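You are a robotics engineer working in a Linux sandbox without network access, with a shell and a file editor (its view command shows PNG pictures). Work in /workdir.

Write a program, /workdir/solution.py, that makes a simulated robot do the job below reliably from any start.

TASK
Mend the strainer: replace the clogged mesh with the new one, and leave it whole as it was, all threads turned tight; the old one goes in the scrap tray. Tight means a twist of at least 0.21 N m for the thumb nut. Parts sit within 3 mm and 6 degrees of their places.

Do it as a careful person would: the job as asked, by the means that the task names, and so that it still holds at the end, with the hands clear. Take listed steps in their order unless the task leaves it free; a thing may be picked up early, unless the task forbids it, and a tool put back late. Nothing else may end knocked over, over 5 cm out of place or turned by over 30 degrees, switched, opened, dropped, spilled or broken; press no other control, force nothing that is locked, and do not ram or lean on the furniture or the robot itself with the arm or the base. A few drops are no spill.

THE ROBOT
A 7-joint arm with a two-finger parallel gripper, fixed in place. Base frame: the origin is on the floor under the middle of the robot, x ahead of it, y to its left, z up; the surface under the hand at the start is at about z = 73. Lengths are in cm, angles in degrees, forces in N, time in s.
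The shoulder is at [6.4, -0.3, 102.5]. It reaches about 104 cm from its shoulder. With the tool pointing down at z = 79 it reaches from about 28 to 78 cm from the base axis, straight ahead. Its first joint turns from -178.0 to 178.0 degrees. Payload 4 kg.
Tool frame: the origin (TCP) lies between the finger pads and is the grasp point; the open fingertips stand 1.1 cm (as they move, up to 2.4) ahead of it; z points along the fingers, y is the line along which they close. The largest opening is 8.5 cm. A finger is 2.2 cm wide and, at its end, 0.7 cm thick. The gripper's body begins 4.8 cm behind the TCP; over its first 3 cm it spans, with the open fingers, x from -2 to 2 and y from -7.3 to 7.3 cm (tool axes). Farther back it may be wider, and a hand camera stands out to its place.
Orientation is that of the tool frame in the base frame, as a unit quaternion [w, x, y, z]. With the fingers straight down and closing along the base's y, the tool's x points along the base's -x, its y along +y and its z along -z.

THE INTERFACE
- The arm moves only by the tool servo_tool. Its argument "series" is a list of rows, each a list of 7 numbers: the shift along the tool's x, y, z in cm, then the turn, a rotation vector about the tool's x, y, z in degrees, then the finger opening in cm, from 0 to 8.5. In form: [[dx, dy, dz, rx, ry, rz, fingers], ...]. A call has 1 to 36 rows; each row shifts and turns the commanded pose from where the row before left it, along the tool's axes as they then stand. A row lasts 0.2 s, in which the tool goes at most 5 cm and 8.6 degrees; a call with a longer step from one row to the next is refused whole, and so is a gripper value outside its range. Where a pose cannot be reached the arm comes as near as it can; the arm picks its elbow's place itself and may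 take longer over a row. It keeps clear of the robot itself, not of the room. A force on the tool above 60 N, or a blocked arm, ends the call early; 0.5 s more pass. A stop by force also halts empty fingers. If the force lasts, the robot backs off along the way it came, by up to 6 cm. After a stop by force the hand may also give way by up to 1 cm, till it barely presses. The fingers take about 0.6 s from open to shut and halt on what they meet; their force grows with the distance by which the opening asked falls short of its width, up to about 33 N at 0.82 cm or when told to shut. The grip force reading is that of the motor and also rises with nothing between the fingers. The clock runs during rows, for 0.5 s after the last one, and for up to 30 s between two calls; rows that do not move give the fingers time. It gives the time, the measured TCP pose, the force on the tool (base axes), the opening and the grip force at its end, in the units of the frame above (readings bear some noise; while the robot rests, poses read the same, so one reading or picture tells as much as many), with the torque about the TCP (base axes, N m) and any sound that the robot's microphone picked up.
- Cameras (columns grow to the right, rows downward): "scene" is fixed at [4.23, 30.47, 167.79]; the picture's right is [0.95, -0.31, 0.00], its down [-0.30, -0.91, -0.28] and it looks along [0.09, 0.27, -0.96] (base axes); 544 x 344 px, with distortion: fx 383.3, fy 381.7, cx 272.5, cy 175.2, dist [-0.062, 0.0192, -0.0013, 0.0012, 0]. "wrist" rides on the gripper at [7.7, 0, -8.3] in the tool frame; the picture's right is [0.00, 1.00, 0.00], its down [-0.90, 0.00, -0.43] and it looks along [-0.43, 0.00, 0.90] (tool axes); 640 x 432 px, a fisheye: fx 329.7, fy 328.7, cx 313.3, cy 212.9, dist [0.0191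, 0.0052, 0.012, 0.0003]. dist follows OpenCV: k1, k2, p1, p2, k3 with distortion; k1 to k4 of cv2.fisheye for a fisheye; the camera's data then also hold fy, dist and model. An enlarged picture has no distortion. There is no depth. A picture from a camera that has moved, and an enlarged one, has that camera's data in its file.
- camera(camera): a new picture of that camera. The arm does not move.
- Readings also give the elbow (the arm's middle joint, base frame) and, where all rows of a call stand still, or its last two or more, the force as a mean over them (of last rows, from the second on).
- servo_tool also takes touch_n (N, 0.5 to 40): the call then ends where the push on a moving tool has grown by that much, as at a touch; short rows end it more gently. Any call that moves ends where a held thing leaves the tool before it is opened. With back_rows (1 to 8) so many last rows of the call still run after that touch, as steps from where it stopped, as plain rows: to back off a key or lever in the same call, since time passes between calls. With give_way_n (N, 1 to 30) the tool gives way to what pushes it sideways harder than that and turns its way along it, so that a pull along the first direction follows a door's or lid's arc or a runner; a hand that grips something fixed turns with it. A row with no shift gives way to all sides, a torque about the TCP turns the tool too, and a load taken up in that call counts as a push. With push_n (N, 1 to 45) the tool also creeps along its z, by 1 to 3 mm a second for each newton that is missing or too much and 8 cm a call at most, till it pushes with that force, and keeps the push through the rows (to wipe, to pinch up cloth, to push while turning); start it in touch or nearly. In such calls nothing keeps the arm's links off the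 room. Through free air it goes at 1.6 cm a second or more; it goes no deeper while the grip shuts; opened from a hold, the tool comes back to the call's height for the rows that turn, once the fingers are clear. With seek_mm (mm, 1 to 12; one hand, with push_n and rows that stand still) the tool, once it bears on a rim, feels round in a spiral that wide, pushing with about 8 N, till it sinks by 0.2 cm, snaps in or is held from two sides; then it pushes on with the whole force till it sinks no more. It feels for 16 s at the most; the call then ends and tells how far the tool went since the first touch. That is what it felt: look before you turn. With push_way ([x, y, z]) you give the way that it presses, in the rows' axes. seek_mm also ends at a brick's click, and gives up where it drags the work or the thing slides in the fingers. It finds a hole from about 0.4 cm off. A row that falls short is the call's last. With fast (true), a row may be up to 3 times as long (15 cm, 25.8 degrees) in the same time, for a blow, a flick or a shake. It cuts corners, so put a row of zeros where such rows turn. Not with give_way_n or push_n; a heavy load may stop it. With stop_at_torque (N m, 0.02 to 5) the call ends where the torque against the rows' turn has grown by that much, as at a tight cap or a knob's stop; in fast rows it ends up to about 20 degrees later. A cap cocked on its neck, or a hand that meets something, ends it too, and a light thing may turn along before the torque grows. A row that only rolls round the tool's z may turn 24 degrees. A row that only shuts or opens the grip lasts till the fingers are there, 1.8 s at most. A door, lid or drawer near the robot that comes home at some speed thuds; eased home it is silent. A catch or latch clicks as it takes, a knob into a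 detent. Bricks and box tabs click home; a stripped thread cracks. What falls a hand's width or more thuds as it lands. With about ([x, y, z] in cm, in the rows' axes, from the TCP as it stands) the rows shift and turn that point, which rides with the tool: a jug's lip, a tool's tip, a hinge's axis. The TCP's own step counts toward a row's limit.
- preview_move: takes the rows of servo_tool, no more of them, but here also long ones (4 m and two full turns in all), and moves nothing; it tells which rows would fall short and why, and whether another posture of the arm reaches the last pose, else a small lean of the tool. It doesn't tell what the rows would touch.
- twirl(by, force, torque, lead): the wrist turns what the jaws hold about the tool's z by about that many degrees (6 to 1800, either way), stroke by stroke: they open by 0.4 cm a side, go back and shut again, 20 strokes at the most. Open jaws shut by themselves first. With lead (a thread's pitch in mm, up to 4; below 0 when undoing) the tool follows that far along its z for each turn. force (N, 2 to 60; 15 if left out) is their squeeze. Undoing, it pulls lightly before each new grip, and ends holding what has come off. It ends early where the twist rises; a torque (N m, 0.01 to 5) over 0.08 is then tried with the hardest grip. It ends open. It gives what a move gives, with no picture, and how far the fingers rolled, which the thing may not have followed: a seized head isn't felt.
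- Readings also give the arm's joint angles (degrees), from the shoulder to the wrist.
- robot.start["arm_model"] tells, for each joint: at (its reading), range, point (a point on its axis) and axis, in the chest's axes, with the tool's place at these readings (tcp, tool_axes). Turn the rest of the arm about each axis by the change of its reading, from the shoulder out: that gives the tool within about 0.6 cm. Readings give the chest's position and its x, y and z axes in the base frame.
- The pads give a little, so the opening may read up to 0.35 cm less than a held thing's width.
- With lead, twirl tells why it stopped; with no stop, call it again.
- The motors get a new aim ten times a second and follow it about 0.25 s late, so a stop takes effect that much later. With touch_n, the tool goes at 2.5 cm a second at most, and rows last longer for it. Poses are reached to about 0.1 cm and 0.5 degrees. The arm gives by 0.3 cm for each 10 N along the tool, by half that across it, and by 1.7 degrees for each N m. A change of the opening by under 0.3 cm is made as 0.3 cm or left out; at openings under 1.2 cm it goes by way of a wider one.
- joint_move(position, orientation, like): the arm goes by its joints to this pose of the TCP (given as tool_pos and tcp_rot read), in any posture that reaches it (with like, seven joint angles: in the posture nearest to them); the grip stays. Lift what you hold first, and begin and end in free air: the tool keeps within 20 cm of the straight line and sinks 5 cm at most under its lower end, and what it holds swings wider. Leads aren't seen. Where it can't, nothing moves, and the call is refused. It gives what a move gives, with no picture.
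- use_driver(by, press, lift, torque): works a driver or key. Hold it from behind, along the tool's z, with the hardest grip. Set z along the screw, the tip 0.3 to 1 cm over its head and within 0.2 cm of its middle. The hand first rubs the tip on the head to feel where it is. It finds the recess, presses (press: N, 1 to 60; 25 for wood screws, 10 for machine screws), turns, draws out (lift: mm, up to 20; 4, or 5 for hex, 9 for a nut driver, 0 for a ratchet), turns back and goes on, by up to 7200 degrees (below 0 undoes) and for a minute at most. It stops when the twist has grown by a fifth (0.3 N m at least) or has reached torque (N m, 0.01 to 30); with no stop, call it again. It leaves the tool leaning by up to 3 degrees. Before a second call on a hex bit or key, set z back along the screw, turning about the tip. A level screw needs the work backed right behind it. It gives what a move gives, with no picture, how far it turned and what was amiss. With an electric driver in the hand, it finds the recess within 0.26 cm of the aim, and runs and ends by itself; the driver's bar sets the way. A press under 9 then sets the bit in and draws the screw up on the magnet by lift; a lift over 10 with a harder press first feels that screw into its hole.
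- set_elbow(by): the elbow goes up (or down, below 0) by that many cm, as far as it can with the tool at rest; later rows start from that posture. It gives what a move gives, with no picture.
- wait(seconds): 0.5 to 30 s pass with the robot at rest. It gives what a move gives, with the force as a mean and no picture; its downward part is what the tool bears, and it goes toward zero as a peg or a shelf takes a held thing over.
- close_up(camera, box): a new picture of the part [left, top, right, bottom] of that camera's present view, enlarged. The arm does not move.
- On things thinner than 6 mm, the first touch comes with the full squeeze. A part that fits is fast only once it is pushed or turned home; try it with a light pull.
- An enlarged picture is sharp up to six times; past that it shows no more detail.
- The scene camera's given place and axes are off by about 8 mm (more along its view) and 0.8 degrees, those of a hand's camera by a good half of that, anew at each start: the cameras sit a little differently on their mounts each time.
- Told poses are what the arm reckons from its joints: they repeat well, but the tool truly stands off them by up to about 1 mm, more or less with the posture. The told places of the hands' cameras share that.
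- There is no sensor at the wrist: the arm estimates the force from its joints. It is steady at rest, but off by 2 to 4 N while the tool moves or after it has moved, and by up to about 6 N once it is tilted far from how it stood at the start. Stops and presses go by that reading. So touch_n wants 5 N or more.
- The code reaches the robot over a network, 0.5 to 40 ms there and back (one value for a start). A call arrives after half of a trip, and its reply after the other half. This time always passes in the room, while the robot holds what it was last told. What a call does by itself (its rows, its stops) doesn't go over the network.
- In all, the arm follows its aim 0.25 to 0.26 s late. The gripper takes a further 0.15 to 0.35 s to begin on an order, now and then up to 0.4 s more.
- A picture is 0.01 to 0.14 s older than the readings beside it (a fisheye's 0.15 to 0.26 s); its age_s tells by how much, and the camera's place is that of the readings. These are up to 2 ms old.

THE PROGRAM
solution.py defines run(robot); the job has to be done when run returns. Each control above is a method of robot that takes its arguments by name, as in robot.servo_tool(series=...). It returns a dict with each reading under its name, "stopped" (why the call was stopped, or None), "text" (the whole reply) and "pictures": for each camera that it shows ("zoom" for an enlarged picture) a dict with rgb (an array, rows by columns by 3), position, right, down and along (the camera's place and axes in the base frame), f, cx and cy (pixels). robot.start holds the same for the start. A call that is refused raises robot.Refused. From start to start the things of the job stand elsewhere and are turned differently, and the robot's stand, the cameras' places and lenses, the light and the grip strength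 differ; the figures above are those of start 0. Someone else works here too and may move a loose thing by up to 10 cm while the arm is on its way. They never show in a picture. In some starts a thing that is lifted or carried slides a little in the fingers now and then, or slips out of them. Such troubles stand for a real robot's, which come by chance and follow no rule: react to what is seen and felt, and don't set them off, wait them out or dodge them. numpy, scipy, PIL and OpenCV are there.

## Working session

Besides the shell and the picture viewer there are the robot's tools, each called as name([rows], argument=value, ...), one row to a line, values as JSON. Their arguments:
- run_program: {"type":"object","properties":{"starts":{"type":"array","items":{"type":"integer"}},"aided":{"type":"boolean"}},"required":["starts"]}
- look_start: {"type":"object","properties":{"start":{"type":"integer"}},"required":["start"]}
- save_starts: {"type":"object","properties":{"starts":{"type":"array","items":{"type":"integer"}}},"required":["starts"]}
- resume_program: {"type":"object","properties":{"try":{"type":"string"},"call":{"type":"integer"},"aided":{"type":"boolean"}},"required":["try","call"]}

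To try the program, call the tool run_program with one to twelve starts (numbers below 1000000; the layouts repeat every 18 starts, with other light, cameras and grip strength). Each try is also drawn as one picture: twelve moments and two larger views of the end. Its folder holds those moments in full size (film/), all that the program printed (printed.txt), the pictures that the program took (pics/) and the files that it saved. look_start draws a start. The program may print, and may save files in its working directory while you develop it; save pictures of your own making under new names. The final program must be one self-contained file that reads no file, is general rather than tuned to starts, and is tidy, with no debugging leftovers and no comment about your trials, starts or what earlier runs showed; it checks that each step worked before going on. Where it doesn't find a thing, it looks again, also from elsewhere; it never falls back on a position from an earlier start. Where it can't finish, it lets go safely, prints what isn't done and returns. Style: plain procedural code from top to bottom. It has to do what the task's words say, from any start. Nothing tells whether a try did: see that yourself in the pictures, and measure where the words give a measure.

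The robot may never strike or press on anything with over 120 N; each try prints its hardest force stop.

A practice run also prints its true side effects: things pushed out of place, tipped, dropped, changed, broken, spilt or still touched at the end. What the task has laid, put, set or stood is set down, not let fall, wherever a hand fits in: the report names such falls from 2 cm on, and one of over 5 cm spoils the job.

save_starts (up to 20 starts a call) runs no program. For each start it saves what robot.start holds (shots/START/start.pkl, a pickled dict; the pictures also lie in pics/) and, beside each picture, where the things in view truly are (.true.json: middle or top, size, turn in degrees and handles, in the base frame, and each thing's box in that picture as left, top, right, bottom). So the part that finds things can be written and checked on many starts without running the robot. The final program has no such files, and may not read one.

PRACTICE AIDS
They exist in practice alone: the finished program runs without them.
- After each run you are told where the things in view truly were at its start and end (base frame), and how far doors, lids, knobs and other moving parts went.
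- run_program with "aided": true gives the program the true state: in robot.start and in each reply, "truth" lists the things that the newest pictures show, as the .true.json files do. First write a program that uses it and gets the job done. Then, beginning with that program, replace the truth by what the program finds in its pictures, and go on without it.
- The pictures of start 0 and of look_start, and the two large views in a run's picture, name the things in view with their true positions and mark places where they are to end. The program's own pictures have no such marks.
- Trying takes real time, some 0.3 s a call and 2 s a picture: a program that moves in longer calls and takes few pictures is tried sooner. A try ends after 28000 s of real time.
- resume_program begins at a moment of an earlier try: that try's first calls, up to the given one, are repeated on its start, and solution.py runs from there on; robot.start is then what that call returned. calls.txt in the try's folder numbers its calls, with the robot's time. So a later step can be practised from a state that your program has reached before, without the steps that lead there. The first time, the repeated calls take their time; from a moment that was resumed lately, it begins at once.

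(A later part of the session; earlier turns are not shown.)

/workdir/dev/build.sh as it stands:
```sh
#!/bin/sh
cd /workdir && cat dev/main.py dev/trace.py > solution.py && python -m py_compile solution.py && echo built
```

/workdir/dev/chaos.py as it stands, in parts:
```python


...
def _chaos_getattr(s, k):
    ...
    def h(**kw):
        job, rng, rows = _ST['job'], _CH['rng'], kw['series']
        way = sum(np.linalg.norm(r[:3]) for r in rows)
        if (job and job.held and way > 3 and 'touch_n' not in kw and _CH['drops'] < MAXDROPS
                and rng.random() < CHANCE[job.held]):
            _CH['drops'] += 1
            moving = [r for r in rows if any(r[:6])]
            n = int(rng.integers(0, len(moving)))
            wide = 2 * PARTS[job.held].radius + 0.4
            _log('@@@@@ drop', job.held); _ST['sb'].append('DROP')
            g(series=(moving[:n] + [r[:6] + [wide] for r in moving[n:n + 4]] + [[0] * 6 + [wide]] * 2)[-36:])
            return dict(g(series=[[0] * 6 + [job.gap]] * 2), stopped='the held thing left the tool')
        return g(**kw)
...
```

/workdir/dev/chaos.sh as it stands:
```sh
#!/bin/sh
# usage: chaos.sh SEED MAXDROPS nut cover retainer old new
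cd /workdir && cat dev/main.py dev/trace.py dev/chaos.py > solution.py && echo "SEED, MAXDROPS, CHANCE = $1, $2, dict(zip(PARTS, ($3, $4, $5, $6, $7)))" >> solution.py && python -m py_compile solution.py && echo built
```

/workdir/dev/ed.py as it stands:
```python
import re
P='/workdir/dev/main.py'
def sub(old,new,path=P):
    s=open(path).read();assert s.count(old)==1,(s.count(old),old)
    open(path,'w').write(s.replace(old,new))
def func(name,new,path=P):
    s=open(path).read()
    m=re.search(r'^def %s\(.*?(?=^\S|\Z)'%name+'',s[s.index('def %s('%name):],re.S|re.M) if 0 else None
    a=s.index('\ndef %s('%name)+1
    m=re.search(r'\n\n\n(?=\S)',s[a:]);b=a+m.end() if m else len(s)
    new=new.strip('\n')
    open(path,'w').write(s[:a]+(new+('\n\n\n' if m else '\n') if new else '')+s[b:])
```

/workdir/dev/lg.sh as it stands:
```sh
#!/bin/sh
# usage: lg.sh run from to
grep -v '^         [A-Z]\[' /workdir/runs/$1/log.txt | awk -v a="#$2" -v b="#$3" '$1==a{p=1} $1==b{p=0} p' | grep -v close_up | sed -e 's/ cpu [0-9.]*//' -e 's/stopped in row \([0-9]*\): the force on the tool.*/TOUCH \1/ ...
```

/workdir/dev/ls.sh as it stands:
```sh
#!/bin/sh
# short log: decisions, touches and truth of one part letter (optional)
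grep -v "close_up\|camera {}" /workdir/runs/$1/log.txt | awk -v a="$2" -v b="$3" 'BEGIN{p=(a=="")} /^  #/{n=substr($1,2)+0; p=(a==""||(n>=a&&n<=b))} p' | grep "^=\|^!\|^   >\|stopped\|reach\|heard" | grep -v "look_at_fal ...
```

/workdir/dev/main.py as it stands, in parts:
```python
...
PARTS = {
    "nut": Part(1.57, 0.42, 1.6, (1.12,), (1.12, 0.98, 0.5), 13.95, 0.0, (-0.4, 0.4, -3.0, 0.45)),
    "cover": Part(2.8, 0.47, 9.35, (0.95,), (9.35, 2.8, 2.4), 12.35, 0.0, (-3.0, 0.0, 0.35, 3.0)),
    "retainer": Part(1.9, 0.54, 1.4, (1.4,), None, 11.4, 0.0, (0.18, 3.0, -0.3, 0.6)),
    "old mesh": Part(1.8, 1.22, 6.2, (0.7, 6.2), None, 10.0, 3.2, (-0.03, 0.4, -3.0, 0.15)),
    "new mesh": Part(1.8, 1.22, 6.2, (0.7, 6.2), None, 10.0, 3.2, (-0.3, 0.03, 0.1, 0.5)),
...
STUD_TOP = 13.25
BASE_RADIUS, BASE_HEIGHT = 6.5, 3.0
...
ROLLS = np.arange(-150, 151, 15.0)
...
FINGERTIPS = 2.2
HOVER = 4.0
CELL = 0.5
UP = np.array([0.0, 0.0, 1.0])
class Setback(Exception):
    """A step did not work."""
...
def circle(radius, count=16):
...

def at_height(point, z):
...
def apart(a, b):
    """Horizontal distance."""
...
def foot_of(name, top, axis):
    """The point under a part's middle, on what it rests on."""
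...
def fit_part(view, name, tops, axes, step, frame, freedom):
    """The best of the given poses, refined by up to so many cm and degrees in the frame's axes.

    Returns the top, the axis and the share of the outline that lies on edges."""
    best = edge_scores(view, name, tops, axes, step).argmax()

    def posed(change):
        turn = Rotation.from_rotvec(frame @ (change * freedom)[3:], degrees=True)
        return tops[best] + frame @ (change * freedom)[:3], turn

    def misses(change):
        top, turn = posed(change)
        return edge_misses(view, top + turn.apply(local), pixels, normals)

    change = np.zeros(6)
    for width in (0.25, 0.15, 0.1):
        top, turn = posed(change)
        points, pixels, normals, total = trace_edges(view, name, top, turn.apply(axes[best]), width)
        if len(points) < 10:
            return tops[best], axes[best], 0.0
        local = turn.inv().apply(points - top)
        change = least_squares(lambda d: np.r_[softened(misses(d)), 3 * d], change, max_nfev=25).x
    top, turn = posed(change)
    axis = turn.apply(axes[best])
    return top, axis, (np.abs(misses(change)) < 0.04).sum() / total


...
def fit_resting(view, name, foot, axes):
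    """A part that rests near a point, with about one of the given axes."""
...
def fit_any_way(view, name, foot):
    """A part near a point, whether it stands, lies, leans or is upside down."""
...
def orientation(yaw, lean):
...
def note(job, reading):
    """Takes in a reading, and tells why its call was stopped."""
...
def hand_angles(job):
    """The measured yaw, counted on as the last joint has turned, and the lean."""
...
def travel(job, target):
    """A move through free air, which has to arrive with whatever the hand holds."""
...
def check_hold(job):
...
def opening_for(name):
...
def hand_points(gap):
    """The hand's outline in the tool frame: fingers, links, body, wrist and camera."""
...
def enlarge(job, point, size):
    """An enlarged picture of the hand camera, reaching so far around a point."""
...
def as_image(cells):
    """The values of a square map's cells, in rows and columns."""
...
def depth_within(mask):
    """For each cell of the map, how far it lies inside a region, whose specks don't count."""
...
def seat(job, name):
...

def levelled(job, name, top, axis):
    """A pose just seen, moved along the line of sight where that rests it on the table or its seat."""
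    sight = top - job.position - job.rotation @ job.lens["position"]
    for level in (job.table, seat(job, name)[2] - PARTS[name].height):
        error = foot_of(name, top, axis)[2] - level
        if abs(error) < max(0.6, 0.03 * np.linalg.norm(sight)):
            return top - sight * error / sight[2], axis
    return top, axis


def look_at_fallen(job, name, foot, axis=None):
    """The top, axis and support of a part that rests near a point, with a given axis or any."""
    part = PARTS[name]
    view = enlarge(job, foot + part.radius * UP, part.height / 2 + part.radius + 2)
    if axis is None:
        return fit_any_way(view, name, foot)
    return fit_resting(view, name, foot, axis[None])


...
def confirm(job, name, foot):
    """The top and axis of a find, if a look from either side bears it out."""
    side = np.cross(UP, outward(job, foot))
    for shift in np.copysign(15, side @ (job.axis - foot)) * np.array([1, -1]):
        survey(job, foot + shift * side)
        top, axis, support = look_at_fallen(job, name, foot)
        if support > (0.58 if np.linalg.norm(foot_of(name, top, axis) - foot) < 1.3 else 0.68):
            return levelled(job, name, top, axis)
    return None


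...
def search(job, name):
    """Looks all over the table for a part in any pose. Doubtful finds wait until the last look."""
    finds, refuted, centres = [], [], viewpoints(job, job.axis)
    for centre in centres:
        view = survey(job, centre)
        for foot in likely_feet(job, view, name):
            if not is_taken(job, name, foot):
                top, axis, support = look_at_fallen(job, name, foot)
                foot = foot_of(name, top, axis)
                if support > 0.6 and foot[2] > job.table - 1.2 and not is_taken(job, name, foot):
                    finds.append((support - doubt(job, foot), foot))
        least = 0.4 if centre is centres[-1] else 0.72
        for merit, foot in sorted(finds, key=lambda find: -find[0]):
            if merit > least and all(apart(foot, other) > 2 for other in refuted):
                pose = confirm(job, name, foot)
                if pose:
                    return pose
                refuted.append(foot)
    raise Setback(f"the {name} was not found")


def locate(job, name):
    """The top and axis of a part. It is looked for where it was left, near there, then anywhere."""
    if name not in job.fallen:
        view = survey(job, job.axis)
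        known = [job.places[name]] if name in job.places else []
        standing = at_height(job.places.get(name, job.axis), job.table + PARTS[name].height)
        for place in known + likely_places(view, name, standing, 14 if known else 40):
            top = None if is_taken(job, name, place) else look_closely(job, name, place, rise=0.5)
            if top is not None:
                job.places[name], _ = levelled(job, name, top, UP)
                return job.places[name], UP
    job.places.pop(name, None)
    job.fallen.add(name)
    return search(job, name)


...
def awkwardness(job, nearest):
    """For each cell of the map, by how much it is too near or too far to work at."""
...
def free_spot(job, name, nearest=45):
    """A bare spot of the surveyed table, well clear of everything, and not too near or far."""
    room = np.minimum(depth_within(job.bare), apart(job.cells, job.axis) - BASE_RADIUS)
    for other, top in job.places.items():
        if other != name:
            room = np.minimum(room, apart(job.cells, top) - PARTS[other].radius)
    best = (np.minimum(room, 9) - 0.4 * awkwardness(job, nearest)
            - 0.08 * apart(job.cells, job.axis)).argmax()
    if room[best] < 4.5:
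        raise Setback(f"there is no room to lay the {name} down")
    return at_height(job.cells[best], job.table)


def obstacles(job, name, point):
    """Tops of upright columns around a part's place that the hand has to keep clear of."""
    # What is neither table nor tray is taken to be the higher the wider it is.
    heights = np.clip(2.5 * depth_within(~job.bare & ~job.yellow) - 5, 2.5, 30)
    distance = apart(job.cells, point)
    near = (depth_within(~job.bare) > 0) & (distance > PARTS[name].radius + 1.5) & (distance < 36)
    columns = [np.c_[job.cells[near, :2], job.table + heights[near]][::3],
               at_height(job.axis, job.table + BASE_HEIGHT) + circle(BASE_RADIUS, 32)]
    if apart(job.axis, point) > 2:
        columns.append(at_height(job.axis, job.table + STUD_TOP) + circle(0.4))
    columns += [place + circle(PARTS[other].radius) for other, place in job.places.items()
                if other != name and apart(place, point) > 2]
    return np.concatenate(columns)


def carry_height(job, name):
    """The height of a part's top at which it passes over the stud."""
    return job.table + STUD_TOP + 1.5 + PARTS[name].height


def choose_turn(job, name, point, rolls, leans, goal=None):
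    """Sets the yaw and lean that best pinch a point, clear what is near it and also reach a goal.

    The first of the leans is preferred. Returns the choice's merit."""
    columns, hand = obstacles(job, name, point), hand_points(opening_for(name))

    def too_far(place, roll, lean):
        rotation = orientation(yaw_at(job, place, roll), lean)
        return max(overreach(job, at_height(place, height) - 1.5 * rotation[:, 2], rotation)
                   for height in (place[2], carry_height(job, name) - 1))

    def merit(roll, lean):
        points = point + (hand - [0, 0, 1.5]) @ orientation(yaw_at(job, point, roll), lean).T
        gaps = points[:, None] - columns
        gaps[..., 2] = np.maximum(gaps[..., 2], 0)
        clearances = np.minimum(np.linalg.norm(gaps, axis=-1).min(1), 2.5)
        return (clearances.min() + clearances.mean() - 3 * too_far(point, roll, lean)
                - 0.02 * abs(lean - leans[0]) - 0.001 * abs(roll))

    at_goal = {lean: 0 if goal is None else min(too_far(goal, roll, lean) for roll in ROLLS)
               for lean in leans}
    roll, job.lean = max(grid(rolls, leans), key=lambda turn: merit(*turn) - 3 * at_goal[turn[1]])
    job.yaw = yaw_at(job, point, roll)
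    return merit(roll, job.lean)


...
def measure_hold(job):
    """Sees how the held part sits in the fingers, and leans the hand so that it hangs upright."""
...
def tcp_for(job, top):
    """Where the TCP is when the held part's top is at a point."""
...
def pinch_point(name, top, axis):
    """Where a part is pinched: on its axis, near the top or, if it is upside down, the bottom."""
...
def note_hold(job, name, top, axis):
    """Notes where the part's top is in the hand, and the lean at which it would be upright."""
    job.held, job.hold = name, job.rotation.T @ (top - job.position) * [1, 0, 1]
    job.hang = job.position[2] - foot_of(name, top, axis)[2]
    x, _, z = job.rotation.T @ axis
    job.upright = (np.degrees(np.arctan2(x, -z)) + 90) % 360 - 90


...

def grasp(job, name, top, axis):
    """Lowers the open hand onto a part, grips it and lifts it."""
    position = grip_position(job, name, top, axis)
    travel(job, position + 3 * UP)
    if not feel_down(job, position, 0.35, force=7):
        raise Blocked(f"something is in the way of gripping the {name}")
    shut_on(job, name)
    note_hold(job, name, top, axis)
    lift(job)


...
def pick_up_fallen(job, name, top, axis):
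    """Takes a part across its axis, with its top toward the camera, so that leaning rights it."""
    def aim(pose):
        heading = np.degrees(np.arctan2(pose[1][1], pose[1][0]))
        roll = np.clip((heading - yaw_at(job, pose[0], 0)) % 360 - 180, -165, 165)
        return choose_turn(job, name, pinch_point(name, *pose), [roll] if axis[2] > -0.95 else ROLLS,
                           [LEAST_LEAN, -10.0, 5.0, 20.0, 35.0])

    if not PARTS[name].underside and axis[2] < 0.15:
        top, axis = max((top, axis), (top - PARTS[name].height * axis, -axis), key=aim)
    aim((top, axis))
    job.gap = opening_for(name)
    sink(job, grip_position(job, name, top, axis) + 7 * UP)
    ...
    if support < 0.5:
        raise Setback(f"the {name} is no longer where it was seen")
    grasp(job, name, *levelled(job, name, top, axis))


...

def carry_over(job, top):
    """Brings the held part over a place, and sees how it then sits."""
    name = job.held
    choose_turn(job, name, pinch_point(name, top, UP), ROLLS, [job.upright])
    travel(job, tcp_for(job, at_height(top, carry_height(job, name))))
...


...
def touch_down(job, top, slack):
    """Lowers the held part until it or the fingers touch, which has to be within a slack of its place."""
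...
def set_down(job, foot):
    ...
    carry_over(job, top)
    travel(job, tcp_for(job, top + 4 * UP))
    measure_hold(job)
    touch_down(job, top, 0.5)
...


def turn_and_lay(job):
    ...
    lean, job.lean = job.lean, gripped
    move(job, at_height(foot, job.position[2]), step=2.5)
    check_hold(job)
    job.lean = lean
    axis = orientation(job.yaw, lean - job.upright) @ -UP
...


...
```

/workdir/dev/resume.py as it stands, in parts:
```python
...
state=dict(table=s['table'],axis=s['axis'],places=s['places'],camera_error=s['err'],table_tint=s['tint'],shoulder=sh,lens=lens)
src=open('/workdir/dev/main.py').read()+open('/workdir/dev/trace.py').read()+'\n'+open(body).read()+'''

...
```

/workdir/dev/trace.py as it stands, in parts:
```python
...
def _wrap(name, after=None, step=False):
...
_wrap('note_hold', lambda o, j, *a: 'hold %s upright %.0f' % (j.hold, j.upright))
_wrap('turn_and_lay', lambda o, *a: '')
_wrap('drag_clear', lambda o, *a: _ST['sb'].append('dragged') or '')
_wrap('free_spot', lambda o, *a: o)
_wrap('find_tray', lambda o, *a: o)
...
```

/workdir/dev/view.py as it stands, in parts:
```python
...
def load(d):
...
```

```bash
cd /workdir; python dev/drops.py 022 | sort -k4,5 -s | awk '$0 ~ /went +([5-9]|[1-9][0-9])\./ || /\?/' ; dev/ls.sh 022_start58 148 400 | grep -v "likely_feet\|sup 0.[56]" | cut -c1-150 | head -90
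```

```text
022_start48  87 own  cover     h  5.9 went  5.8 z 75.8 tilt 90
022_start48 197 own  cover     h 10.6 went  7.2 z 75.8 tilt 90
022_start51  86 own  cover     h  3.7 went  7.6 z 75.8 tilt 90
022_start51 138 own  cover     h 13.4 went 14.9 z 77.7 tilt 180
022_start54  84 own  cover     h 14.4 went 21.2 z 75.8 tilt 90
022_start54 269 own  cover     h  6.6 went 22.9 z 75.8 tilt 90
022_start53 276 own  new mesh  h 13.4 went  5.6 z 74.8 tilt 90
022_start59 241 own  new mesh  h 14.5 went 15.7 z 74.8 tilt 90
022_start59 357 own  new mesh  h 14.4 went 19.0 z 74.8 tilt 90
022_start56  61 own  nut       h  7.4 went 15.1 z 73.8 tilt 180
022_start51 293 own  old mesh  h  6.2 went 30.2 z 74.8 tilt 90
022_start58 152 own  old mesh  h 14.5 went 14.7 z 74.8 tilt 90
022_start58 292 own  old mesh  h 11.5 went 23.9 z 74.8 tilt 90
022_start48 138 real cover     h 14.6 went 14.6 z 75.8 tilt 90
022_start48 374 real new mesh  h 14.6 went 31.5 z 74.8 tilt 90
022_start53  63 real nut       h 15.8 went  6.3 z 73.8 tilt 180
022_start56 122 real nut       h 14.0 went  7.3 z 73.8 tilt 180
022_start56 152 real nut       h  6.2 ?
   > note_hold hold [ 0.06 -0.   -0.25] upright -0
   > choose_turn old mesh roll 15 lean -0
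  #150 servo {'n': 8} t 468.9 [59.16, 30.21, 93.67] F [-0.9, -0.3, -0.6] tz -0.04 gap 4.03 0.2 q7 8.3  {'heard': 'thud'}
!!!!! setback the old mesh slipped out of the fingers
===== discard old mesh
   > find_tray [62.63 24.19 73.35]
   > look_at_fallen old mesh foot [73.77 34.6  71.62] axis [ 0.98 -0.22  0.05] sup 0.81
   > look_at_fallen old mesh foot [74.43 34.36 71.61] axis [ 0.98 -0.21  0.03] sup 0.82
   > look_at_fallen old mesh foot [73.08 34.79 72.94] axis [-0.98  0.21  0.01] sup 0.71
   > look_at_fallen old mesh foot [73.03 35.04 72.27] axis [ 0.97 -0.23  0.02] sup 0.80
   > look_at_fallen old mesh foot [73.43 34.56 71.96] axis [ 0.98 -0.21  0.04] sup 0.85
   > look_at_fallen old mesh foot [73.75 34.59 71.63] axis [ 0.98 -0.22  0.05] sup 0.81
   > look_at_fallen old mesh foot [74.34 34.4  71.71] axis [ 0.98 -0.21  0.03] sup 0.82
   > look_at_fallen old mesh foot [72.9  34.85 73.12] axis [ 0.98 -0.21  0.06] sup 0.70
   > look_at_fallen old mesh foot [73.   34.92 72.44] axis [ 0.97 -0.23  0.01] sup 0.80
   > look_at_fallen old mesh foot [73.48 34.55 71.9 ] axis [ 0.98 -0.21  0.05] sup 0.85
   > choose_turn old mesh roll -38 lean 20
   > choose_turn old mesh roll 139 lean -20
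   > choose_turn old mesh roll 139 lean -20
  #281 servo {'touch_n': 12, 'n': 36} t 652.7 [61.65, 36.23, 101.91] F [-1.0, 0.6, 0.6] tz 0.0 gap 6.05 0.0 q7 70.5  {'out of reach, approached as far
   > note_hold hold [ 1.43 -0.    0.78] upright 72
   > free_spot [28.07 53.73 72.95]
   > choose_turn old mesh roll 15 lean 70
  #290 servo {'n': 21} t 682.4 [28.16, 53.86, 90.64] F [0.4, -1.3, -1.1] tz -0.01 gap 4.03 0.1 q7 32.8  {'heard': 'thud'}
!!!!! setback the old mesh slipped out of the fingers
===== discard old mesh
   > find_tray [62.63 24.19 73.35]
   > look_at_fallen old mesh foot [26.34 77.88 72.08] axis [-0.41  0.91  0.01] sup 0.89
   > look_at_fallen old mesh foot [26.67 77.87 71.9 ] axis [-0.41  0.91  0.04] sup 0.90
   > look_at_fallen old mesh foot [26.29 77.94 72.01] axis [-0.41  0.91  0.01] sup 0.89
   > look_at_fallen old mesh foot [26.67 77.82 71.79] axis [-0.41  0.91  0.04] sup 0.90
   > choose_turn old mesh roll 38 lean 35
   > choose_turn old mesh roll -139 lean -20
   > choose_turn old mesh roll 38 lean 35
   > note_hold hold [ 1.33 -0.    2.26] upright 125
   > free_spot [26.8  54.16 72.95]
   > choose_turn old mesh roll 0 lean 35
```

View /workdir/runs/022_start58/film.png

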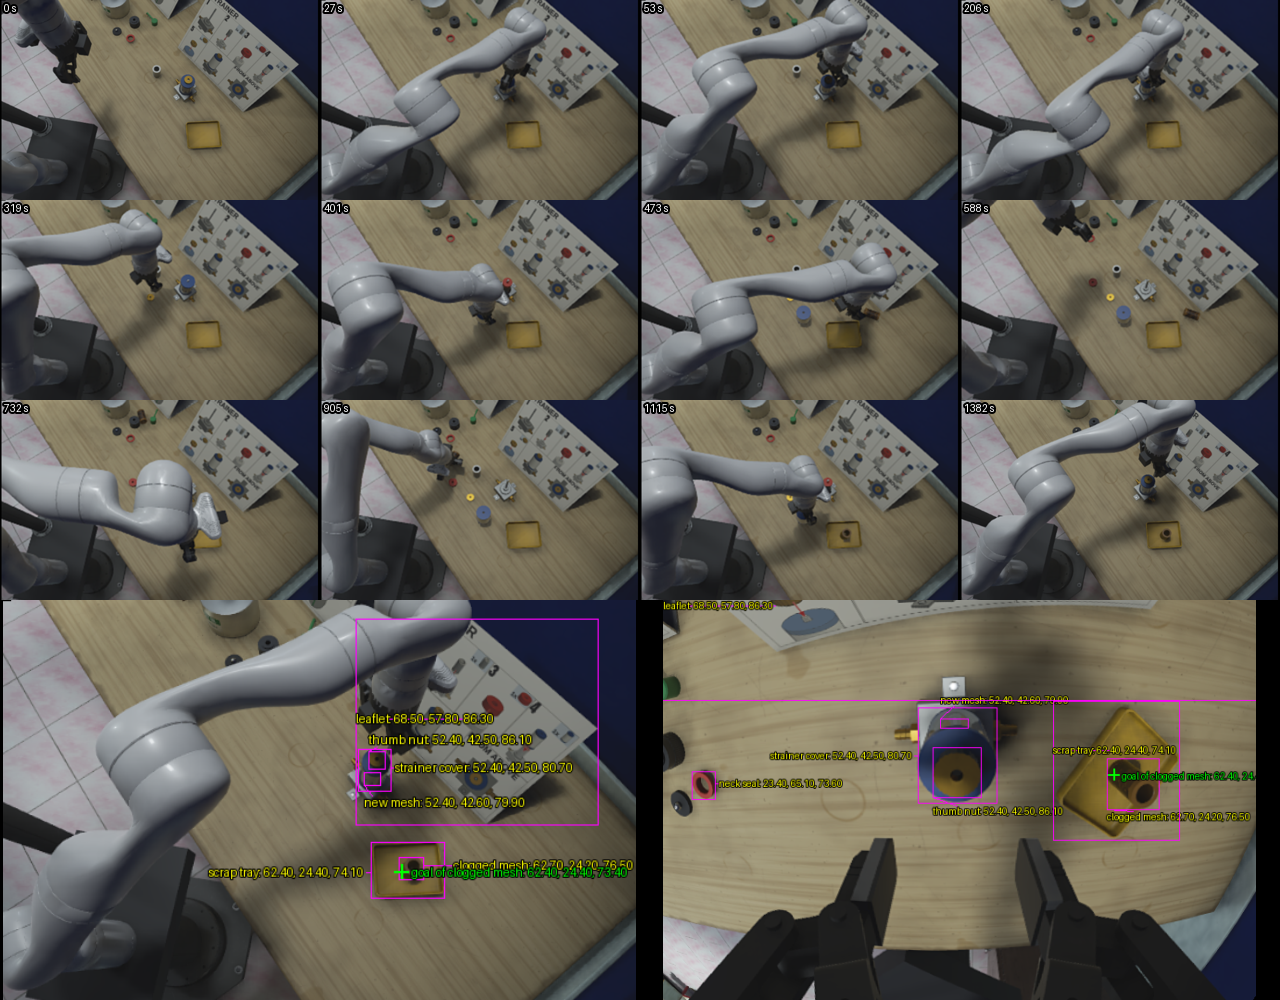

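```bash
cd /workdir; python - <<'EOF'
import pickle
for run,names in (('022_start58',('pump head','screw collar','clogged mesh')),('022_start54',('neck seal','strainer cover'))):
    S=pickle.load(open('runs/%s/shots.pkl'%run,'rb'));last={}
    for s in S:
        for t in s['truth'] or []:
            if t['name'] in names:
                v=(t.get('centre'),t['yaw'],t.get('tilt'))
                if last.get(t['name'])!=v and int(s['tag'].split()[0])<(420 if '58' in run else 170): print(run,s['tag'],t['name'],v)
                last[t['name']]=v
EOF
dev/lg.sh 022_start58 283 293
```

```text
022_start58 3 find_strainer clogged mesh ([52.4, 42.5, 79.9], -45.0, 0)
022_start58 10 calibrate pump head ([31.4, 77.7, 74.3], -135.0, 0)
022_start58 10 calibrate screw collar ([23.8, 74.0, 74.8], 135.0, 0)
022_start58 155 discard old mesh clogged mesh ([73.1, 34.8, 74.8], 77.0, 90)
022_start58 296 discard old mesh clogged mesh ([26.8, 77.7, 74.8], -156.0, 90)
022_start58 342 discard old mesh screw collar ([23.7, 73.9, 74.8], 135.0, 0)
022_start58 342 discard old mesh pump head ([32.9, 79.4, 74.3], 171.0, 0)
022_start58 408 discard old mesh clogged mesh ([26.9, 54.3, 74.7], 159.0, 90)
022_start54 4 find_strainer strainer cover ([7.0, 62.1, 80.7], 0.0, 0)
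022_start54 7 calibrate neck seal ([-29.5, 57.6, 73.6], 0.0, 0)
022_start54 86 lay_aside cover strainer cover ([-30.4, 63.4, 75.8], -177.0, 90)
022_start54 101 lay_aside cover neck seal ([-30.5, 56.6, 73.6], 8.0, 0)
022_start54 141 lay_aside cover strainer cover ([-30.7, 63.4, 75.8], -177.0, 90)
022_start54 152 lay_aside cover strainer cover ([-23.6, 65.2, 75.8], -151.0, 90)
022_start54 164 lay_aside cover neck seal ([-30.5, 56.6, 73.6], 6.0, 0)
  #283 servo {'touch_n': 12, 'n': 27} t 663.2 [71.01, 35.23, 83.61] F [-0.1, 1.1, -0.1] tz -0.1 gap 6.05 0.0 q7 157.3  
  #284 servo {'n': 3} t 664.3 [71.04, 35.12, 83.08] F [0.0, 0.9, 0.4] tz -0.17 gap 6.05 0.0 q7 157.5  
   > look_at_fallen old mesh foot [73.54 34.63 72.52] axis [-0.98  0.22 -0.03] sup 0.59
  #286 servo {'n': 4} t 665.9 [71.3, 35.17, 79.02] F [0.0, -1.0, -0.2] tz -0.01 gap 6.05 0.1 q7 157.1  
  #287 servo {'touch_n': 7, 'n': 26} t 671.6 [71.27, 35.16, 75.96] F [0.6, -0.2, 1.9] tz -0.08 gap 6.05 0.0 q7 157.7  
  #288 servo {'n': 2} t 673.7 [71.28, 35.16, 75.97] F [0.2, -0.4, 3.4] tz -0.08 gap 3.57 20.6 q7 157.7  
   > note_hold hold [ 1.43 -0.    0.78] upright 72
  #289 servo {'n': 17} t 677.6 [71.35, 35.11, 90.63] F [1.1, -0.2, -0.7] tz -0.18 gap 3.57 20.8 q7 154.7  
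   > free_spot [28.07 53.73 72.95]
   > choose_turn old mesh roll 15 lean 70
@@@@@ drop old mesh
  #290 servo {'n': 21} t 682.4 [28.16, 53.86, 90.64] F [0.4, -1.3, -1.1] tz -0.01 gap 4.03 0.1 q7 32.8  {'heard': 'thud'}
  #291 servo {'n': 2} t 683.8 [28.14, 53.87, 90.66] F [0.4, -1.4, -1.5] tz -0.04 gap 3.15 0.0 q7 32.8  
  #292 wait {'seconds': 2} t 686.3 [28.14, 53.87, 90.66] F [0.5, -1.4, -1.5] tz -0.04 gap 3.15 0.0 q7 32.8  
!!!!! setback the old mesh slipped out of the fingers
===== discard old mesh
```

View /workdir/runs/022_start53/film.png

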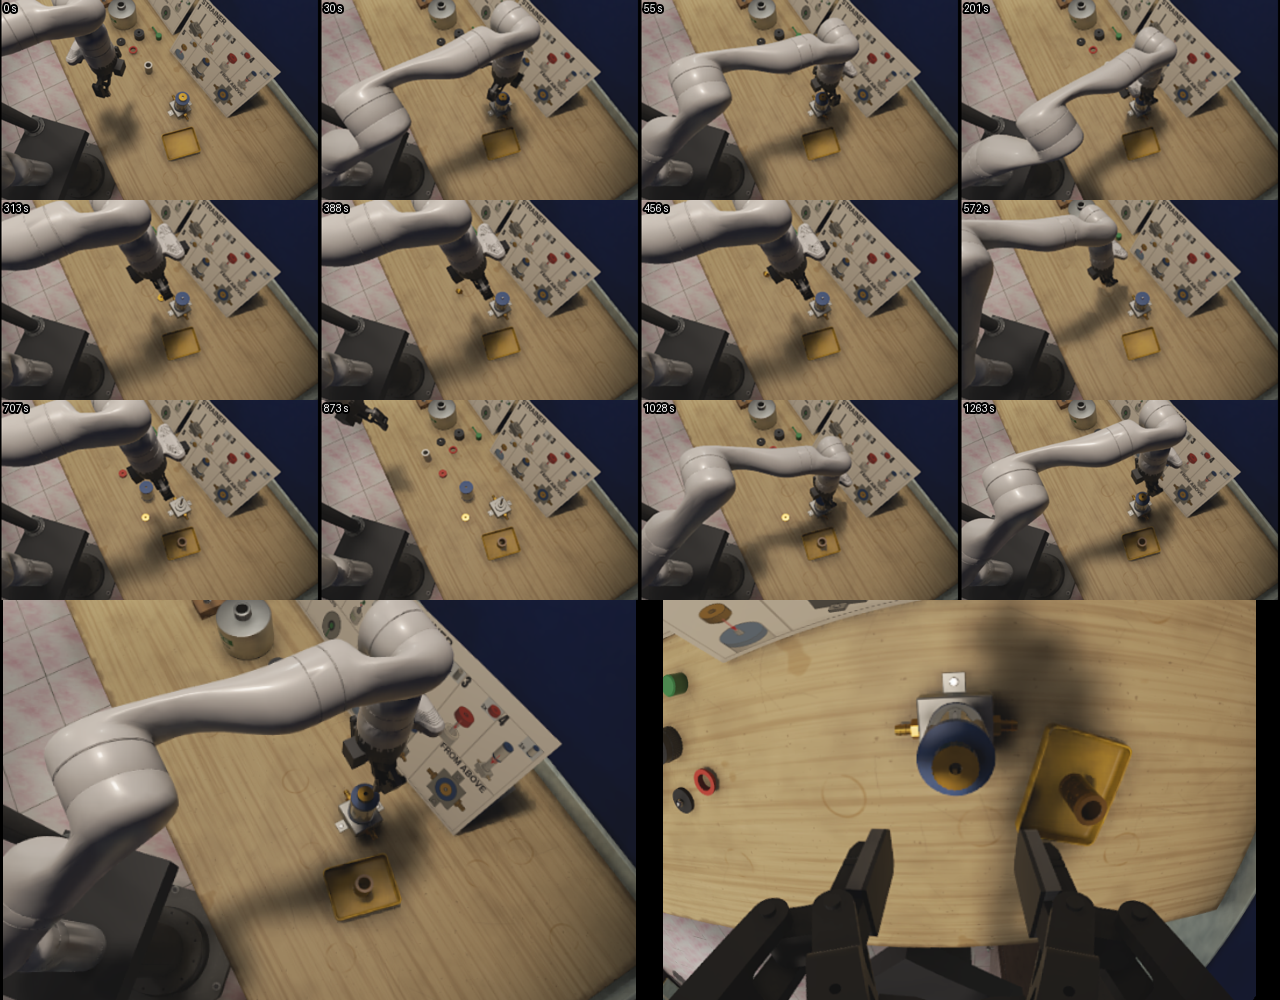

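```bash
cd /workdir/dev; cp main.py main_v3.py; python - <<'EOF'
from ed import *
func('move','''def follow(job, poses, step, **stops):
    """Moves the TCP through poses, each a point, a yaw and a lean. True if it was stopped.

    The rows start from the measured pose, so each move takes out what the last one left."""
    rows, last, rotation = [], np.r_[job.position, hand_angles(job)], job.rotation
    for pose in poses:
        change = pose - last
        count = int(max(np.linalg.norm(change[:3]) / step, np.linalg.norm(change[3:]) / 6.5)) + 1
        for share in np.arange(1, count + 1) / count:
            turned = orientation(*(last + share * change)[3:])
            turn = Rotation.from_matrix(rotation.T @ turned).as_rotvec(degrees=True)
            rows.append(np.r_[rotation.T @ change[:3] / count, turn, job.gap].tolist())
            rotation = turned
        last = pose
    if not stops:
        rows += [[0, 0, 0, 0, 0, 0, job.gap]] * 2
    for first in range(0, len(rows), 36):
        if note(job, job.robot.servo_tool(series=rows[first:first + 36], **stops)):
            return True
    return False


def move(job, target, step=4.0, **stops):
    """Moves the TCP straight to a point, turning to the wanted yaw and lean. True if stopped."""
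    return follow(job, [np.r_[target, job.yaw, job.lean]], step, **stops)
''')
func('travel','''def travel(job, target, via=()):
    """A move through free air, which has to arrive with whatever the hand holds."""
    stopped = follow(job, [*via, np.r_[target, job.yaw, job.lean]], 1.2 if job.held else 4.0)
    check_hold(job)
    if stopped or np.linalg.norm(job.position - target) > 2.0:
        raise Setback("the arm did not get where it should")
''')
func('obstacles','''def obstacles(job, name):
    """Tops of upright columns that stand for all things on the table but the given part."""
    # An unknown thing is taken to be the higher the wider it is.
    at_base = apart(job.cells, job.axis) < BASE_RADIUS
    widths = as_image(depth_within(~job.bare & ~job.yellow & ~at_base))
    heights = np.clip(2.5 * cv2.dilate(widths, np.ones((15, 15))).ravel() - 5, 2.5, 30)
    heights = np.where(at_base, BASE_HEIGHT, heights)
    taken = at_base | (depth_within(~job.bare) > 0)
    columns = [np.c_[job.cells[taken, :2], job.table + heights[taken]][::3],
               at_height(job.axis, job.table + STUD_TOP) + circle(0.4)]
    columns += [top + circle(PARTS[other].radius) for other, top in job.places.items()
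                if other != name]
    return np.concatenate(columns)
''')
sub('''    columns, hand = obstacles(job, name, point), hand_points(opening_for(name))
''','''    columns, hand = obstacles(job, name), hand_points(opening_for(name))
    distance = apart(columns, point)
    columns = columns[(distance > PARTS[name].radius + 1.5) & (distance < 36)]
''')
sub("    return job.table + STUD_TOP + 1.5 + PARTS[name].height","    return job.table + STUD_TOP + HEADROOM + PARTS[name].height")
sub("HOVER = 4.0\n","HOVER, HEADROOM = 4.0, 1.5\n")
sub('''    job.hang = job.position[2] - foot_of(name, top, axis)[2]
''','')
func('lift','''def clearing_lifts(job, poses):
    """How much higher than each pose the hand and the held part pass over what is on the table."""
    part, columns = PARTS[job.held], obstacles(job, job.held)
    ends = np.r_[circle(part.radius, 8), circle(part.radius, 8) - part.height * UP]
    shape = np.r_[hand_points(2 * part.radius), job.hold + ends @ orientation(0, job.upright)]
    heights, lifts = np.minimum(columns[:, 2], job.table + STUD_TOP), []
    for pose in poses:
        points = pose[:3] + shape @ orientation(*pose[3:]).T
        below = np.where(apart(points[:, None], columns) < 2.7, heights, job.table).max(1)
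        lifts.append(max((below + HEADROOM - points[:, 2]).max(), 0))
    return np.array(lifts)


def lift(job):
    """Draws the held part straight up until it is clear of everything, the stud included."""
    pose = np.r_[job.position, hand_angles(job)]
    travel(job, job.position + clearing_lifts(job, [pose])[0] * UP)


def carry(job, target):
    """Takes the held part to a point of the TCP, as low as it can go, for it may slip."""
    poses = np.linspace(np.r_[job.position, hand_angles(job)], np.r_[target, job.yaw, job.lean], 13)
    heights = poses[:, 2] + clearing_lifts(job, poses)
    poses[:, 2] = (heights - 1.5 * apart(poses[:, None, :3], poses[:, :3])).max(1)
    travel(job, target, via=poses)
''')
func('carry_over','''def carry_to(job, top, height):
    """Brings the held part's top to a height over its place, and sees how it then sits."""
    choose_turn(job, job.held, pinch_point(job.held, top, UP), ROLLS, [job.upright])
    carry(job, tcp_for(job, at_height(top, height)))
    measure_hold(job)
''')
sub('''    carry_over(job, top)
    travel(job, tcp_for(job, top + 4 * UP))
    measure_hold(job)
    touch_down''','''    carry_to(job, top, top[2] + 3.5)
    touch_down''')
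sub('''    carry_over(job, top)
    if not lower''','''    carry_to(job, top, carry_height(job, name))
    if not lower''')
sub('''    carry_over(job, top)
    for shift''','''    carry_to(job, top, carry_height(job, "nut"))
    for shift''')
sub('''    move(job, at_height(foot, job.position[2]), step=2.5)
    check_hold(job)
''','''    carry(job, at_height(foot, job.position[2]))
''')
sub('''    travel(job, tcp_for(job, top + 4 * UP))
    touch_down(job, top, 1.8)''','''    carry(job, tcp_for(job, top + 3.5 * UP))
    touch_down(job, top, 1.8)''')
sub('''    best = (np.minimum(room, 9) - 0.4 * awkwardness(job, nearest)
            - 0.08 * apart(job.cells, job.axis)).argmax()
''','''    way = apart(job.cells, job.position) + apart(job.cells, job.axis)
    best = (np.minimum(room, 9) - 0.4 * awkwardness(job, nearest) - 0.05 * way).argmax()
''')
# levelling inside look_at_fallen
func('levelled','''def levelled(job, name, top, axis):
    """A top just seen, moved along the line of sight where that rests it on the table or a seat."""
    sight = top - job.position - job.rotation @ job.lens["position"]
    tolerance = max(0.6, 0.03 * np.linalg.norm(sight))
    for level in (job.table, seat(job, name)[2] - PARTS[name].height):
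        error = foot_of(name, top, axis)[2] - level
        if abs(error) < tolerance or level == job.table and -2 * tolerance < error < 0:
            return top - sight * error / sight[2]
    return top
''')
func('look_at_fallen','''def look_at_fallen(job, name, foot, axis=None):
    """The top, axis and support of a part that rests near a point, with a given axis or any."""
    part = PARTS[name]
    view = enlarge(job, foot + part.radius * UP, part.height / 2 + part.radius + 2)
    top, axis, support = (fit_any_way(view, name, foot) if axis is None
                          else fit_resting(view, name, foot, axis[None]))
    return levelled(job, name, top, axis), axis, support
''')
sub("            return levelled(job, name, top, axis)\n    return None","            return top, axis\n    return None")
sub("job.places[name], _ = levelled(job, name, top, UP)\n                return","job.places[name] = levelled(job, name, top, UP)\n                return")
sub("job.places[name], _ = levelled(job, name, top, UP)\n    grasp","job.places[name] = levelled(job, name, top, UP)\n    grasp")
sub("grasp(job, name, *levelled(job, name, top, axis))","grasp(job, name, top, axis)")
sub("if support > 0.6 and foot[2] > job.table - 1.2 and not","if support > 0.6 and not")
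sub("_wrap('turn_and_lay', lambda o, *a: '')\n","_wrap('turn_and_lay', lambda o, *a: '')\n_wrap('clearing_lifts', lambda o, j, P: np.round(np.array(P)[:, 2] + o - j.table, 1))\n",'/workdir/dev/trace.py')
EOF
grep -n "lift(job)\|carry_over\|hang\b" main.py; ./build.sh
```

```text
915:    lift(job)
1005:def lift(job):
1037:        lift(job)
1161:            return lift(job)
1190:        lift(job)
1257:            lift(job)
built
```

run_program(starts=[60,63], aided=true)

```text
start 60: the program ran to its end; ended at 805 s after 242 calls; force stops 0; side effects: none; picture: runs/023_start60/film.png
truly, at the start (base frame, cm): new mesh middle [48.4, 55.6, 76.1], turned 163.0 degrees; mesh retainer middle [52.4, 42.5, 83.7], turned -45.0 degrees; strainer cover middle [52.4, 42.5, 80.7], turned -45.0 degrees; thumb nut middle [52.4, 42.5, 86.1], turned -45.0 degrees; clogged mesh middle [52.4, 42.5, 79.9], turned -45.0 degrees; scrap top [64.5, 23.6, 73.4], turned -65.0 degrees
truly, at the end (base frame, cm): new mesh middle [52.4, 42.5, 79.9], turned 138.0 degrees; strainer cover middle [52.4, 42.6, 80.7], turned -45.0 degrees; thumb nut middle [52.4, 42.5, 86.1], turned 88.0 degrees; clogged mesh middle [64.6, 23.8, 76.5], turned -80.0 degrees; scrap top [64.5, 23.6, 73.4], turned -64.0 degrees; leaflet middle [77.0, 54.6, 86.3], turned -53.0 degrees; scrap tray middle [64.5, 23.6, 74.1], turned -64.0 degrees; neck seal middle [23.4, 65.1, 73.6], turned -45.0 degrees
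The strainer is mended.
calls 242 twist 0.61

start 63: the program ran to its end; ended at 890 s after 255 calls; force stops 0; side effects: none; picture: runs/023_start63/film.png
truly, at the start (base frame, cm): new mesh middle [12.7, -62.7, 76.1], turned -162.0 degrees; mesh retainer middle [28.3, -59.5, 83.7], turned -135.0 degrees; strainer cover middle [28.3, -59.5, 80.7], turned -135.0 degrees; thumb nut middle [28.3, -59.5, 86.1], turned -135.0 degrees; clogged mesh middle [28.3, -59.5, 79.9], turned -135.0 degrees; scrap top [16.4, -76.5, 73.4], turned -131.0 degrees; neck seal middle [51.0, -30.5, 73.6], turned -135.0 degrees; valve ball middle [54.2, -23.1, 74.3], turned -135.0 degrees; screw collar middle [59.8, -30.8, 74.8], turned 45.0 degrees; ball rest middle [54.2, -23.1, 73.4], turned 45.0 degrees; dispenser pot middle [67.9, -19.9, 78.4], turned -135.0 degrees; pump head middle [63.5, -38.5, 74.3], turned 135.0 degrees
truly, at the end (base frame, cm): new mesh middle [28.4, -59.5, 79.9], turned -102.0 degrees; strainer cover middle [28.4, -59.5, 80.7], turned -135.0 degrees; thumb nut middle [28.3, -59.5, 86.1], turned 138.0 degrees; clogged mesh middle [16.5, -76.7, 76.5], turned -133.0 degrees; scrap top [16.4, -76.5, 73.4], turned -131.0 degrees; leaflet middle [36.9, -84.7, 86.3], turned -134.0 degrees; scrap tray middle [16.4, -76.5, 74.1], turned -131.0 degrees; neck seal middle [51.0, -30.5, 73.6], turned -135.0 degrees
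The strainer is mended.
calls 255 twist 0.42
```

```bash
cd /workdir; for r in 023_start60 023_start63; do grep "^=\|clearing\|free_spot\|choose_turn\|reach" runs/$r/log.txt | cut -c1-170 | sed -n 3,60p; done; dev/lg.sh 023_start60 56 66
```

```text
===== lay_aside nut
   > clearing_lifts [17.4] cpu 0.0
   > free_spot [36.83 42.5  73.03] cpu 0.0
   > choose_turn nut roll 0 lean 0 cpu 0.0
   > clearing_lifts [17.4 17.4 17.4 17.4 17.1 16.5 16.2 10.9 10.9  9.   8.   7.1  6.1] cpu 0.1
===== lay_aside cover
   > choose_turn cover roll 0 lean 0 cpu 0.2
   > clearing_lifts [23.8] cpu 0.0
   > free_spot [46.83 28.   73.03] cpu 0.0
   > choose_turn cover roll 0 lean 0 cpu 0.0
   > clearing_lifts [23.9 23.9 23.9 23.9 23.9 22.  18.2 17.3 16.3 15.4 14.5 13.5 12.6] cpu 0.1
===== lay_aside retainer
   > choose_turn retainer roll 0 lean 0 cpu 0.2
   > clearing_lifts [17.2] cpu 0.0
   > free_spot [31.83 52.   73.03] cpu 0.0
   > choose_turn retainer roll 0 lean -0 cpu 0.0
   > clearing_lifts [17.2 17.2 17.2 17.1 13.4 12.5 11.6 10.6  9.7  8.8  7.8  6.9  6. ] cpu 0.1
===== discard old mesh
   > choose_turn old mesh roll 0 lean 0 cpu 0.2
   > clearing_lifts [20.7] cpu 0.0
   > choose_turn old mesh roll -15 lean -0 cpu 0.0
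   > clearing_lifts [20.7 20.7 20.7 18.  17.1 16.2 15.3 14.4 13.5 12.5 11.6 10.7  9.9] cpu 0.1
===== refit new mesh
   > choose_turn new mesh roll 15 lean 12 cpu 0.3
   > clearing_lifts [10.] cpu 0.0
   > choose_turn new mesh roll 0 lean 12 cpu 0.1
   > clearing_lifts [10.  10.9 11.8 12.7 13.6 14.5 15.4 16.3 20.8 20.8 20.8 20.8 20.8] cpu 0.1
===== refit retainer
   > choose_turn retainer roll 0 lean 0 cpu 0.2
   > clearing_lifts [6.4] cpu 0.0
   > choose_turn retainer roll 0 lean 0 cpu 0.1
   > clearing_lifts [ 6.4  7.3  8.2  9.   9.9 10.8 11.7 12.6 13.5 17.  17.1 17.1 17.1] cpu 0.1
===== refit cover
   > choose_turn cover roll 0 lean 0 cpu 0.2
   > clearing_lifts [14.3] cpu 0.0
   > choose_turn cover roll 0 lean 0 cpu 0.0
   > clearing_lifts [14.3 15.1 15.9 16.7 17.5 18.3 19.1 21.9 23.8 23.8 23.8 23.8 23.8] cpu 0.1
===== start_nut
   > choose_turn nut roll 0 lean 0 cpu 0.0
   > clearing_lifts [6.3] cpu 0.0
   > choose_turn nut roll 0 lean -0 cpu 0.0
   > clearing_lifts [ 6.4  7.2  8.1  9.  10.8 10.8 16.1 16.2 17.1 17.1 17.1 17.1 17.1] cpu 0.1
===== tighten_nut
===== withdraw
===== lay_aside nut
   > clearing_lifts [17.4] cpu 0.0
   > free_spot [ 22.84 -44.98  72.97] cpu 0.0
   > choose_turn nut roll 0 lean -0 cpu 0.0
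   > clearing_lifts [17.4 17.4 17.4 17.4 16.5 16.5 11.8 10.8  9.9  9.   8.5  7.6  7.6] cpu 0.1
===== lay_aside cover
   > choose_turn cover roll 0 lean 0 cpu 0.2
   > clearing_lifts [24.] cpu 0.0
   > free_spot [ 33.84 -44.98  72.97] cpu 0.0
   > choose_turn cover roll 0 lean -0 cpu 0.0
   > clearing_lifts [24.  24.  24.  24.  24.  22.1 18.3 17.4 16.4 15.5 14.6 13.6 12.7] cpu 0.1
===== lay_aside retainer
   > choose_turn retainer roll 0 lean 0 cpu 0.3
   > clearing_lifts [17.1] cpu 0.0
   > free_spot [ 14.34 -51.98  72.97] cpu 0.0
   > choose_turn retainer roll 15 lean -0 cpu 0.1
   > clearing_lifts [17.1 17.1 17.  17.  17.1 13.8 11.4 10.5  9.5  8.6  7.7  6.7  5.8] cpu 0.1
===== discard old mesh
   > choose_turn old mesh roll 0 lean 24 cpu 0.3
   > clearing_lifts [20.5] cpu 0.0
   > choose_turn old mesh roll 15 lean 24 cpu 0.1
   > clearing_lifts [20.5 20.5 20.5 17.8 16.9 16.  15.1 14.2 13.2 12.3 11.4 10.5 11.7] cpu 0.1
===== refit new mesh
   > choose_turn new mesh roll -45 lean 0 cpu 0.2
   > clearing_lifts [9.9] cpu 0.0
   > choose_turn new mesh roll 0 lean -0 cpu 0.1
   > clearing_lifts [ 9.9 10.8 11.7 12.6 13.5 14.4 15.3 16.2 17.1 20.6 20.6 20.6 20.6] cpu 0.1
===== refit retainer
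   > choose_turn retainer roll 0 lean 0 cpu 0.3
   > clearing_lifts [6.4] cpu 0.0
   > choose_turn retainer roll 0 lean 0 cpu 0.1
   > clearing_lifts [ 6.5  7.4  8.2  9.1 10.  10.9 11.8 13.8 17.  17.2 17.2 17.2 17.2] cpu 0.1
===== refit cover
   > choose_turn cover roll 0 lean 0 cpu 0.2
   > clearing_lifts [14.3] cpu 0.0
   > choose_turn cover roll 0 lean -0 cpu 0.1
   > clearing_lifts [14.3 15.1 15.9 16.7 17.5 18.3 19.1 22.  23.8 23.8 23.8 23.8 23.8] cpu 0.1
===== start_nut
   > choose_turn nut roll 0 lean 0 cpu 0.0
   > clearing_lifts [6.4] cpu 0.0
   > choose_turn nut roll 0 lean -0 cpu 0.1
   > clearing_lifts [ 6.5  7.5  8.4  9.1 10.  10.9 11.8 16.3 16.3 17.2 17.2 17.2 17.2] cpu 0.1
===== tighten_nut
===== withdraw
  #56 servo {'n': 30} t 286.6 [52.38, 42.47, 88.87] F [-0.2, 1.1, 0.2] tz 0.09 gap 4.8 0.1 q7 -1.5  
  #57 servo {'n': 3} t 287.7 [52.33, 42.53, 88.67] F [-0.4, 0.5, 0.8] tz 0.08 gap 4.8 0.0 q7 -1.6  
  #58 servo {'n': 2} t 289.0 [52.33, 42.53, 88.67] F [-0.4, 0.6, 0.8] tz 0.02 gap 3.2 42.0 q7 -1.6  
   > note_hold hold [-0.   -0.    1.05] upright 0
  #59 servo {'n': 7} t 290.9 [52.32, 42.52, 89.11] F [-0.3, 0.3, -0.8] tz 0.05 gap 3.2 42.1 q7 -1.6  
   > pull_test True
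   > clearing_lifts [17.4]
  #60 servo {'n': 4} t 292.2 [52.35, 42.52, 90.4] F [-0.9, 0.3, -0.7] tz 0.06 gap 3.2 41.8 q7 -1.7  
   > free_spot [36.83 42.5  73.03]
   > choose_turn nut roll 0 lean 0
   > clearing_lifts [17.4 17.4 17.4 17.4 17.1 16.5 16.2 10.9 10.9  9.   8.   7.1  6.1]
  #61 servo {'n': 28} t 298.5 [36.84, 42.43, 79.24] F [-0.1, 0.9, -1.1] tz 0.1 gap 3.2 42.2 q7 -5.5  
   > fit_part nut top [36.8  42.41 78.25] axis [-0.  0.  1.] sup 0.96 col 1.00 err [-0.1   0.01 -0.05]
   > measure_hold hold [-0.04 -0.02  0.99] lean 0.1
  #63 servo {'touch_n': 6.5, 'n': 36} t 305.9 [36.81, 42.47, 75.58] F [-0.7, 0.1, 1.5] tz 0.08 gap 3.2 42.4 q7 -5.8 TOUCH 34
  #64 servo {'n': 2} t 307.2 [36.81, 42.47, 75.59] F [-0.6, 0.5, 1.4] tz 0.12 gap 5.56 0.1 q7 -5.8  
  #65 servo {'n': 4} t 308.5 [36.88, 42.42, 79.63] F [-0.1, 0.1, -0.1] tz -0.06 gap 5.56 0.0 q7 -4.9  
```

```bash
cd /workdir/dev; sed -i 's/rng.random() < CHANCE\[job.held\])/rng.random() < CHANCE[job.held] * way \/ 15)/' chaos.py; ./chaos.sh 3 4 0.12 0.2 0.06 0.3 0.35
```

```text
built
```

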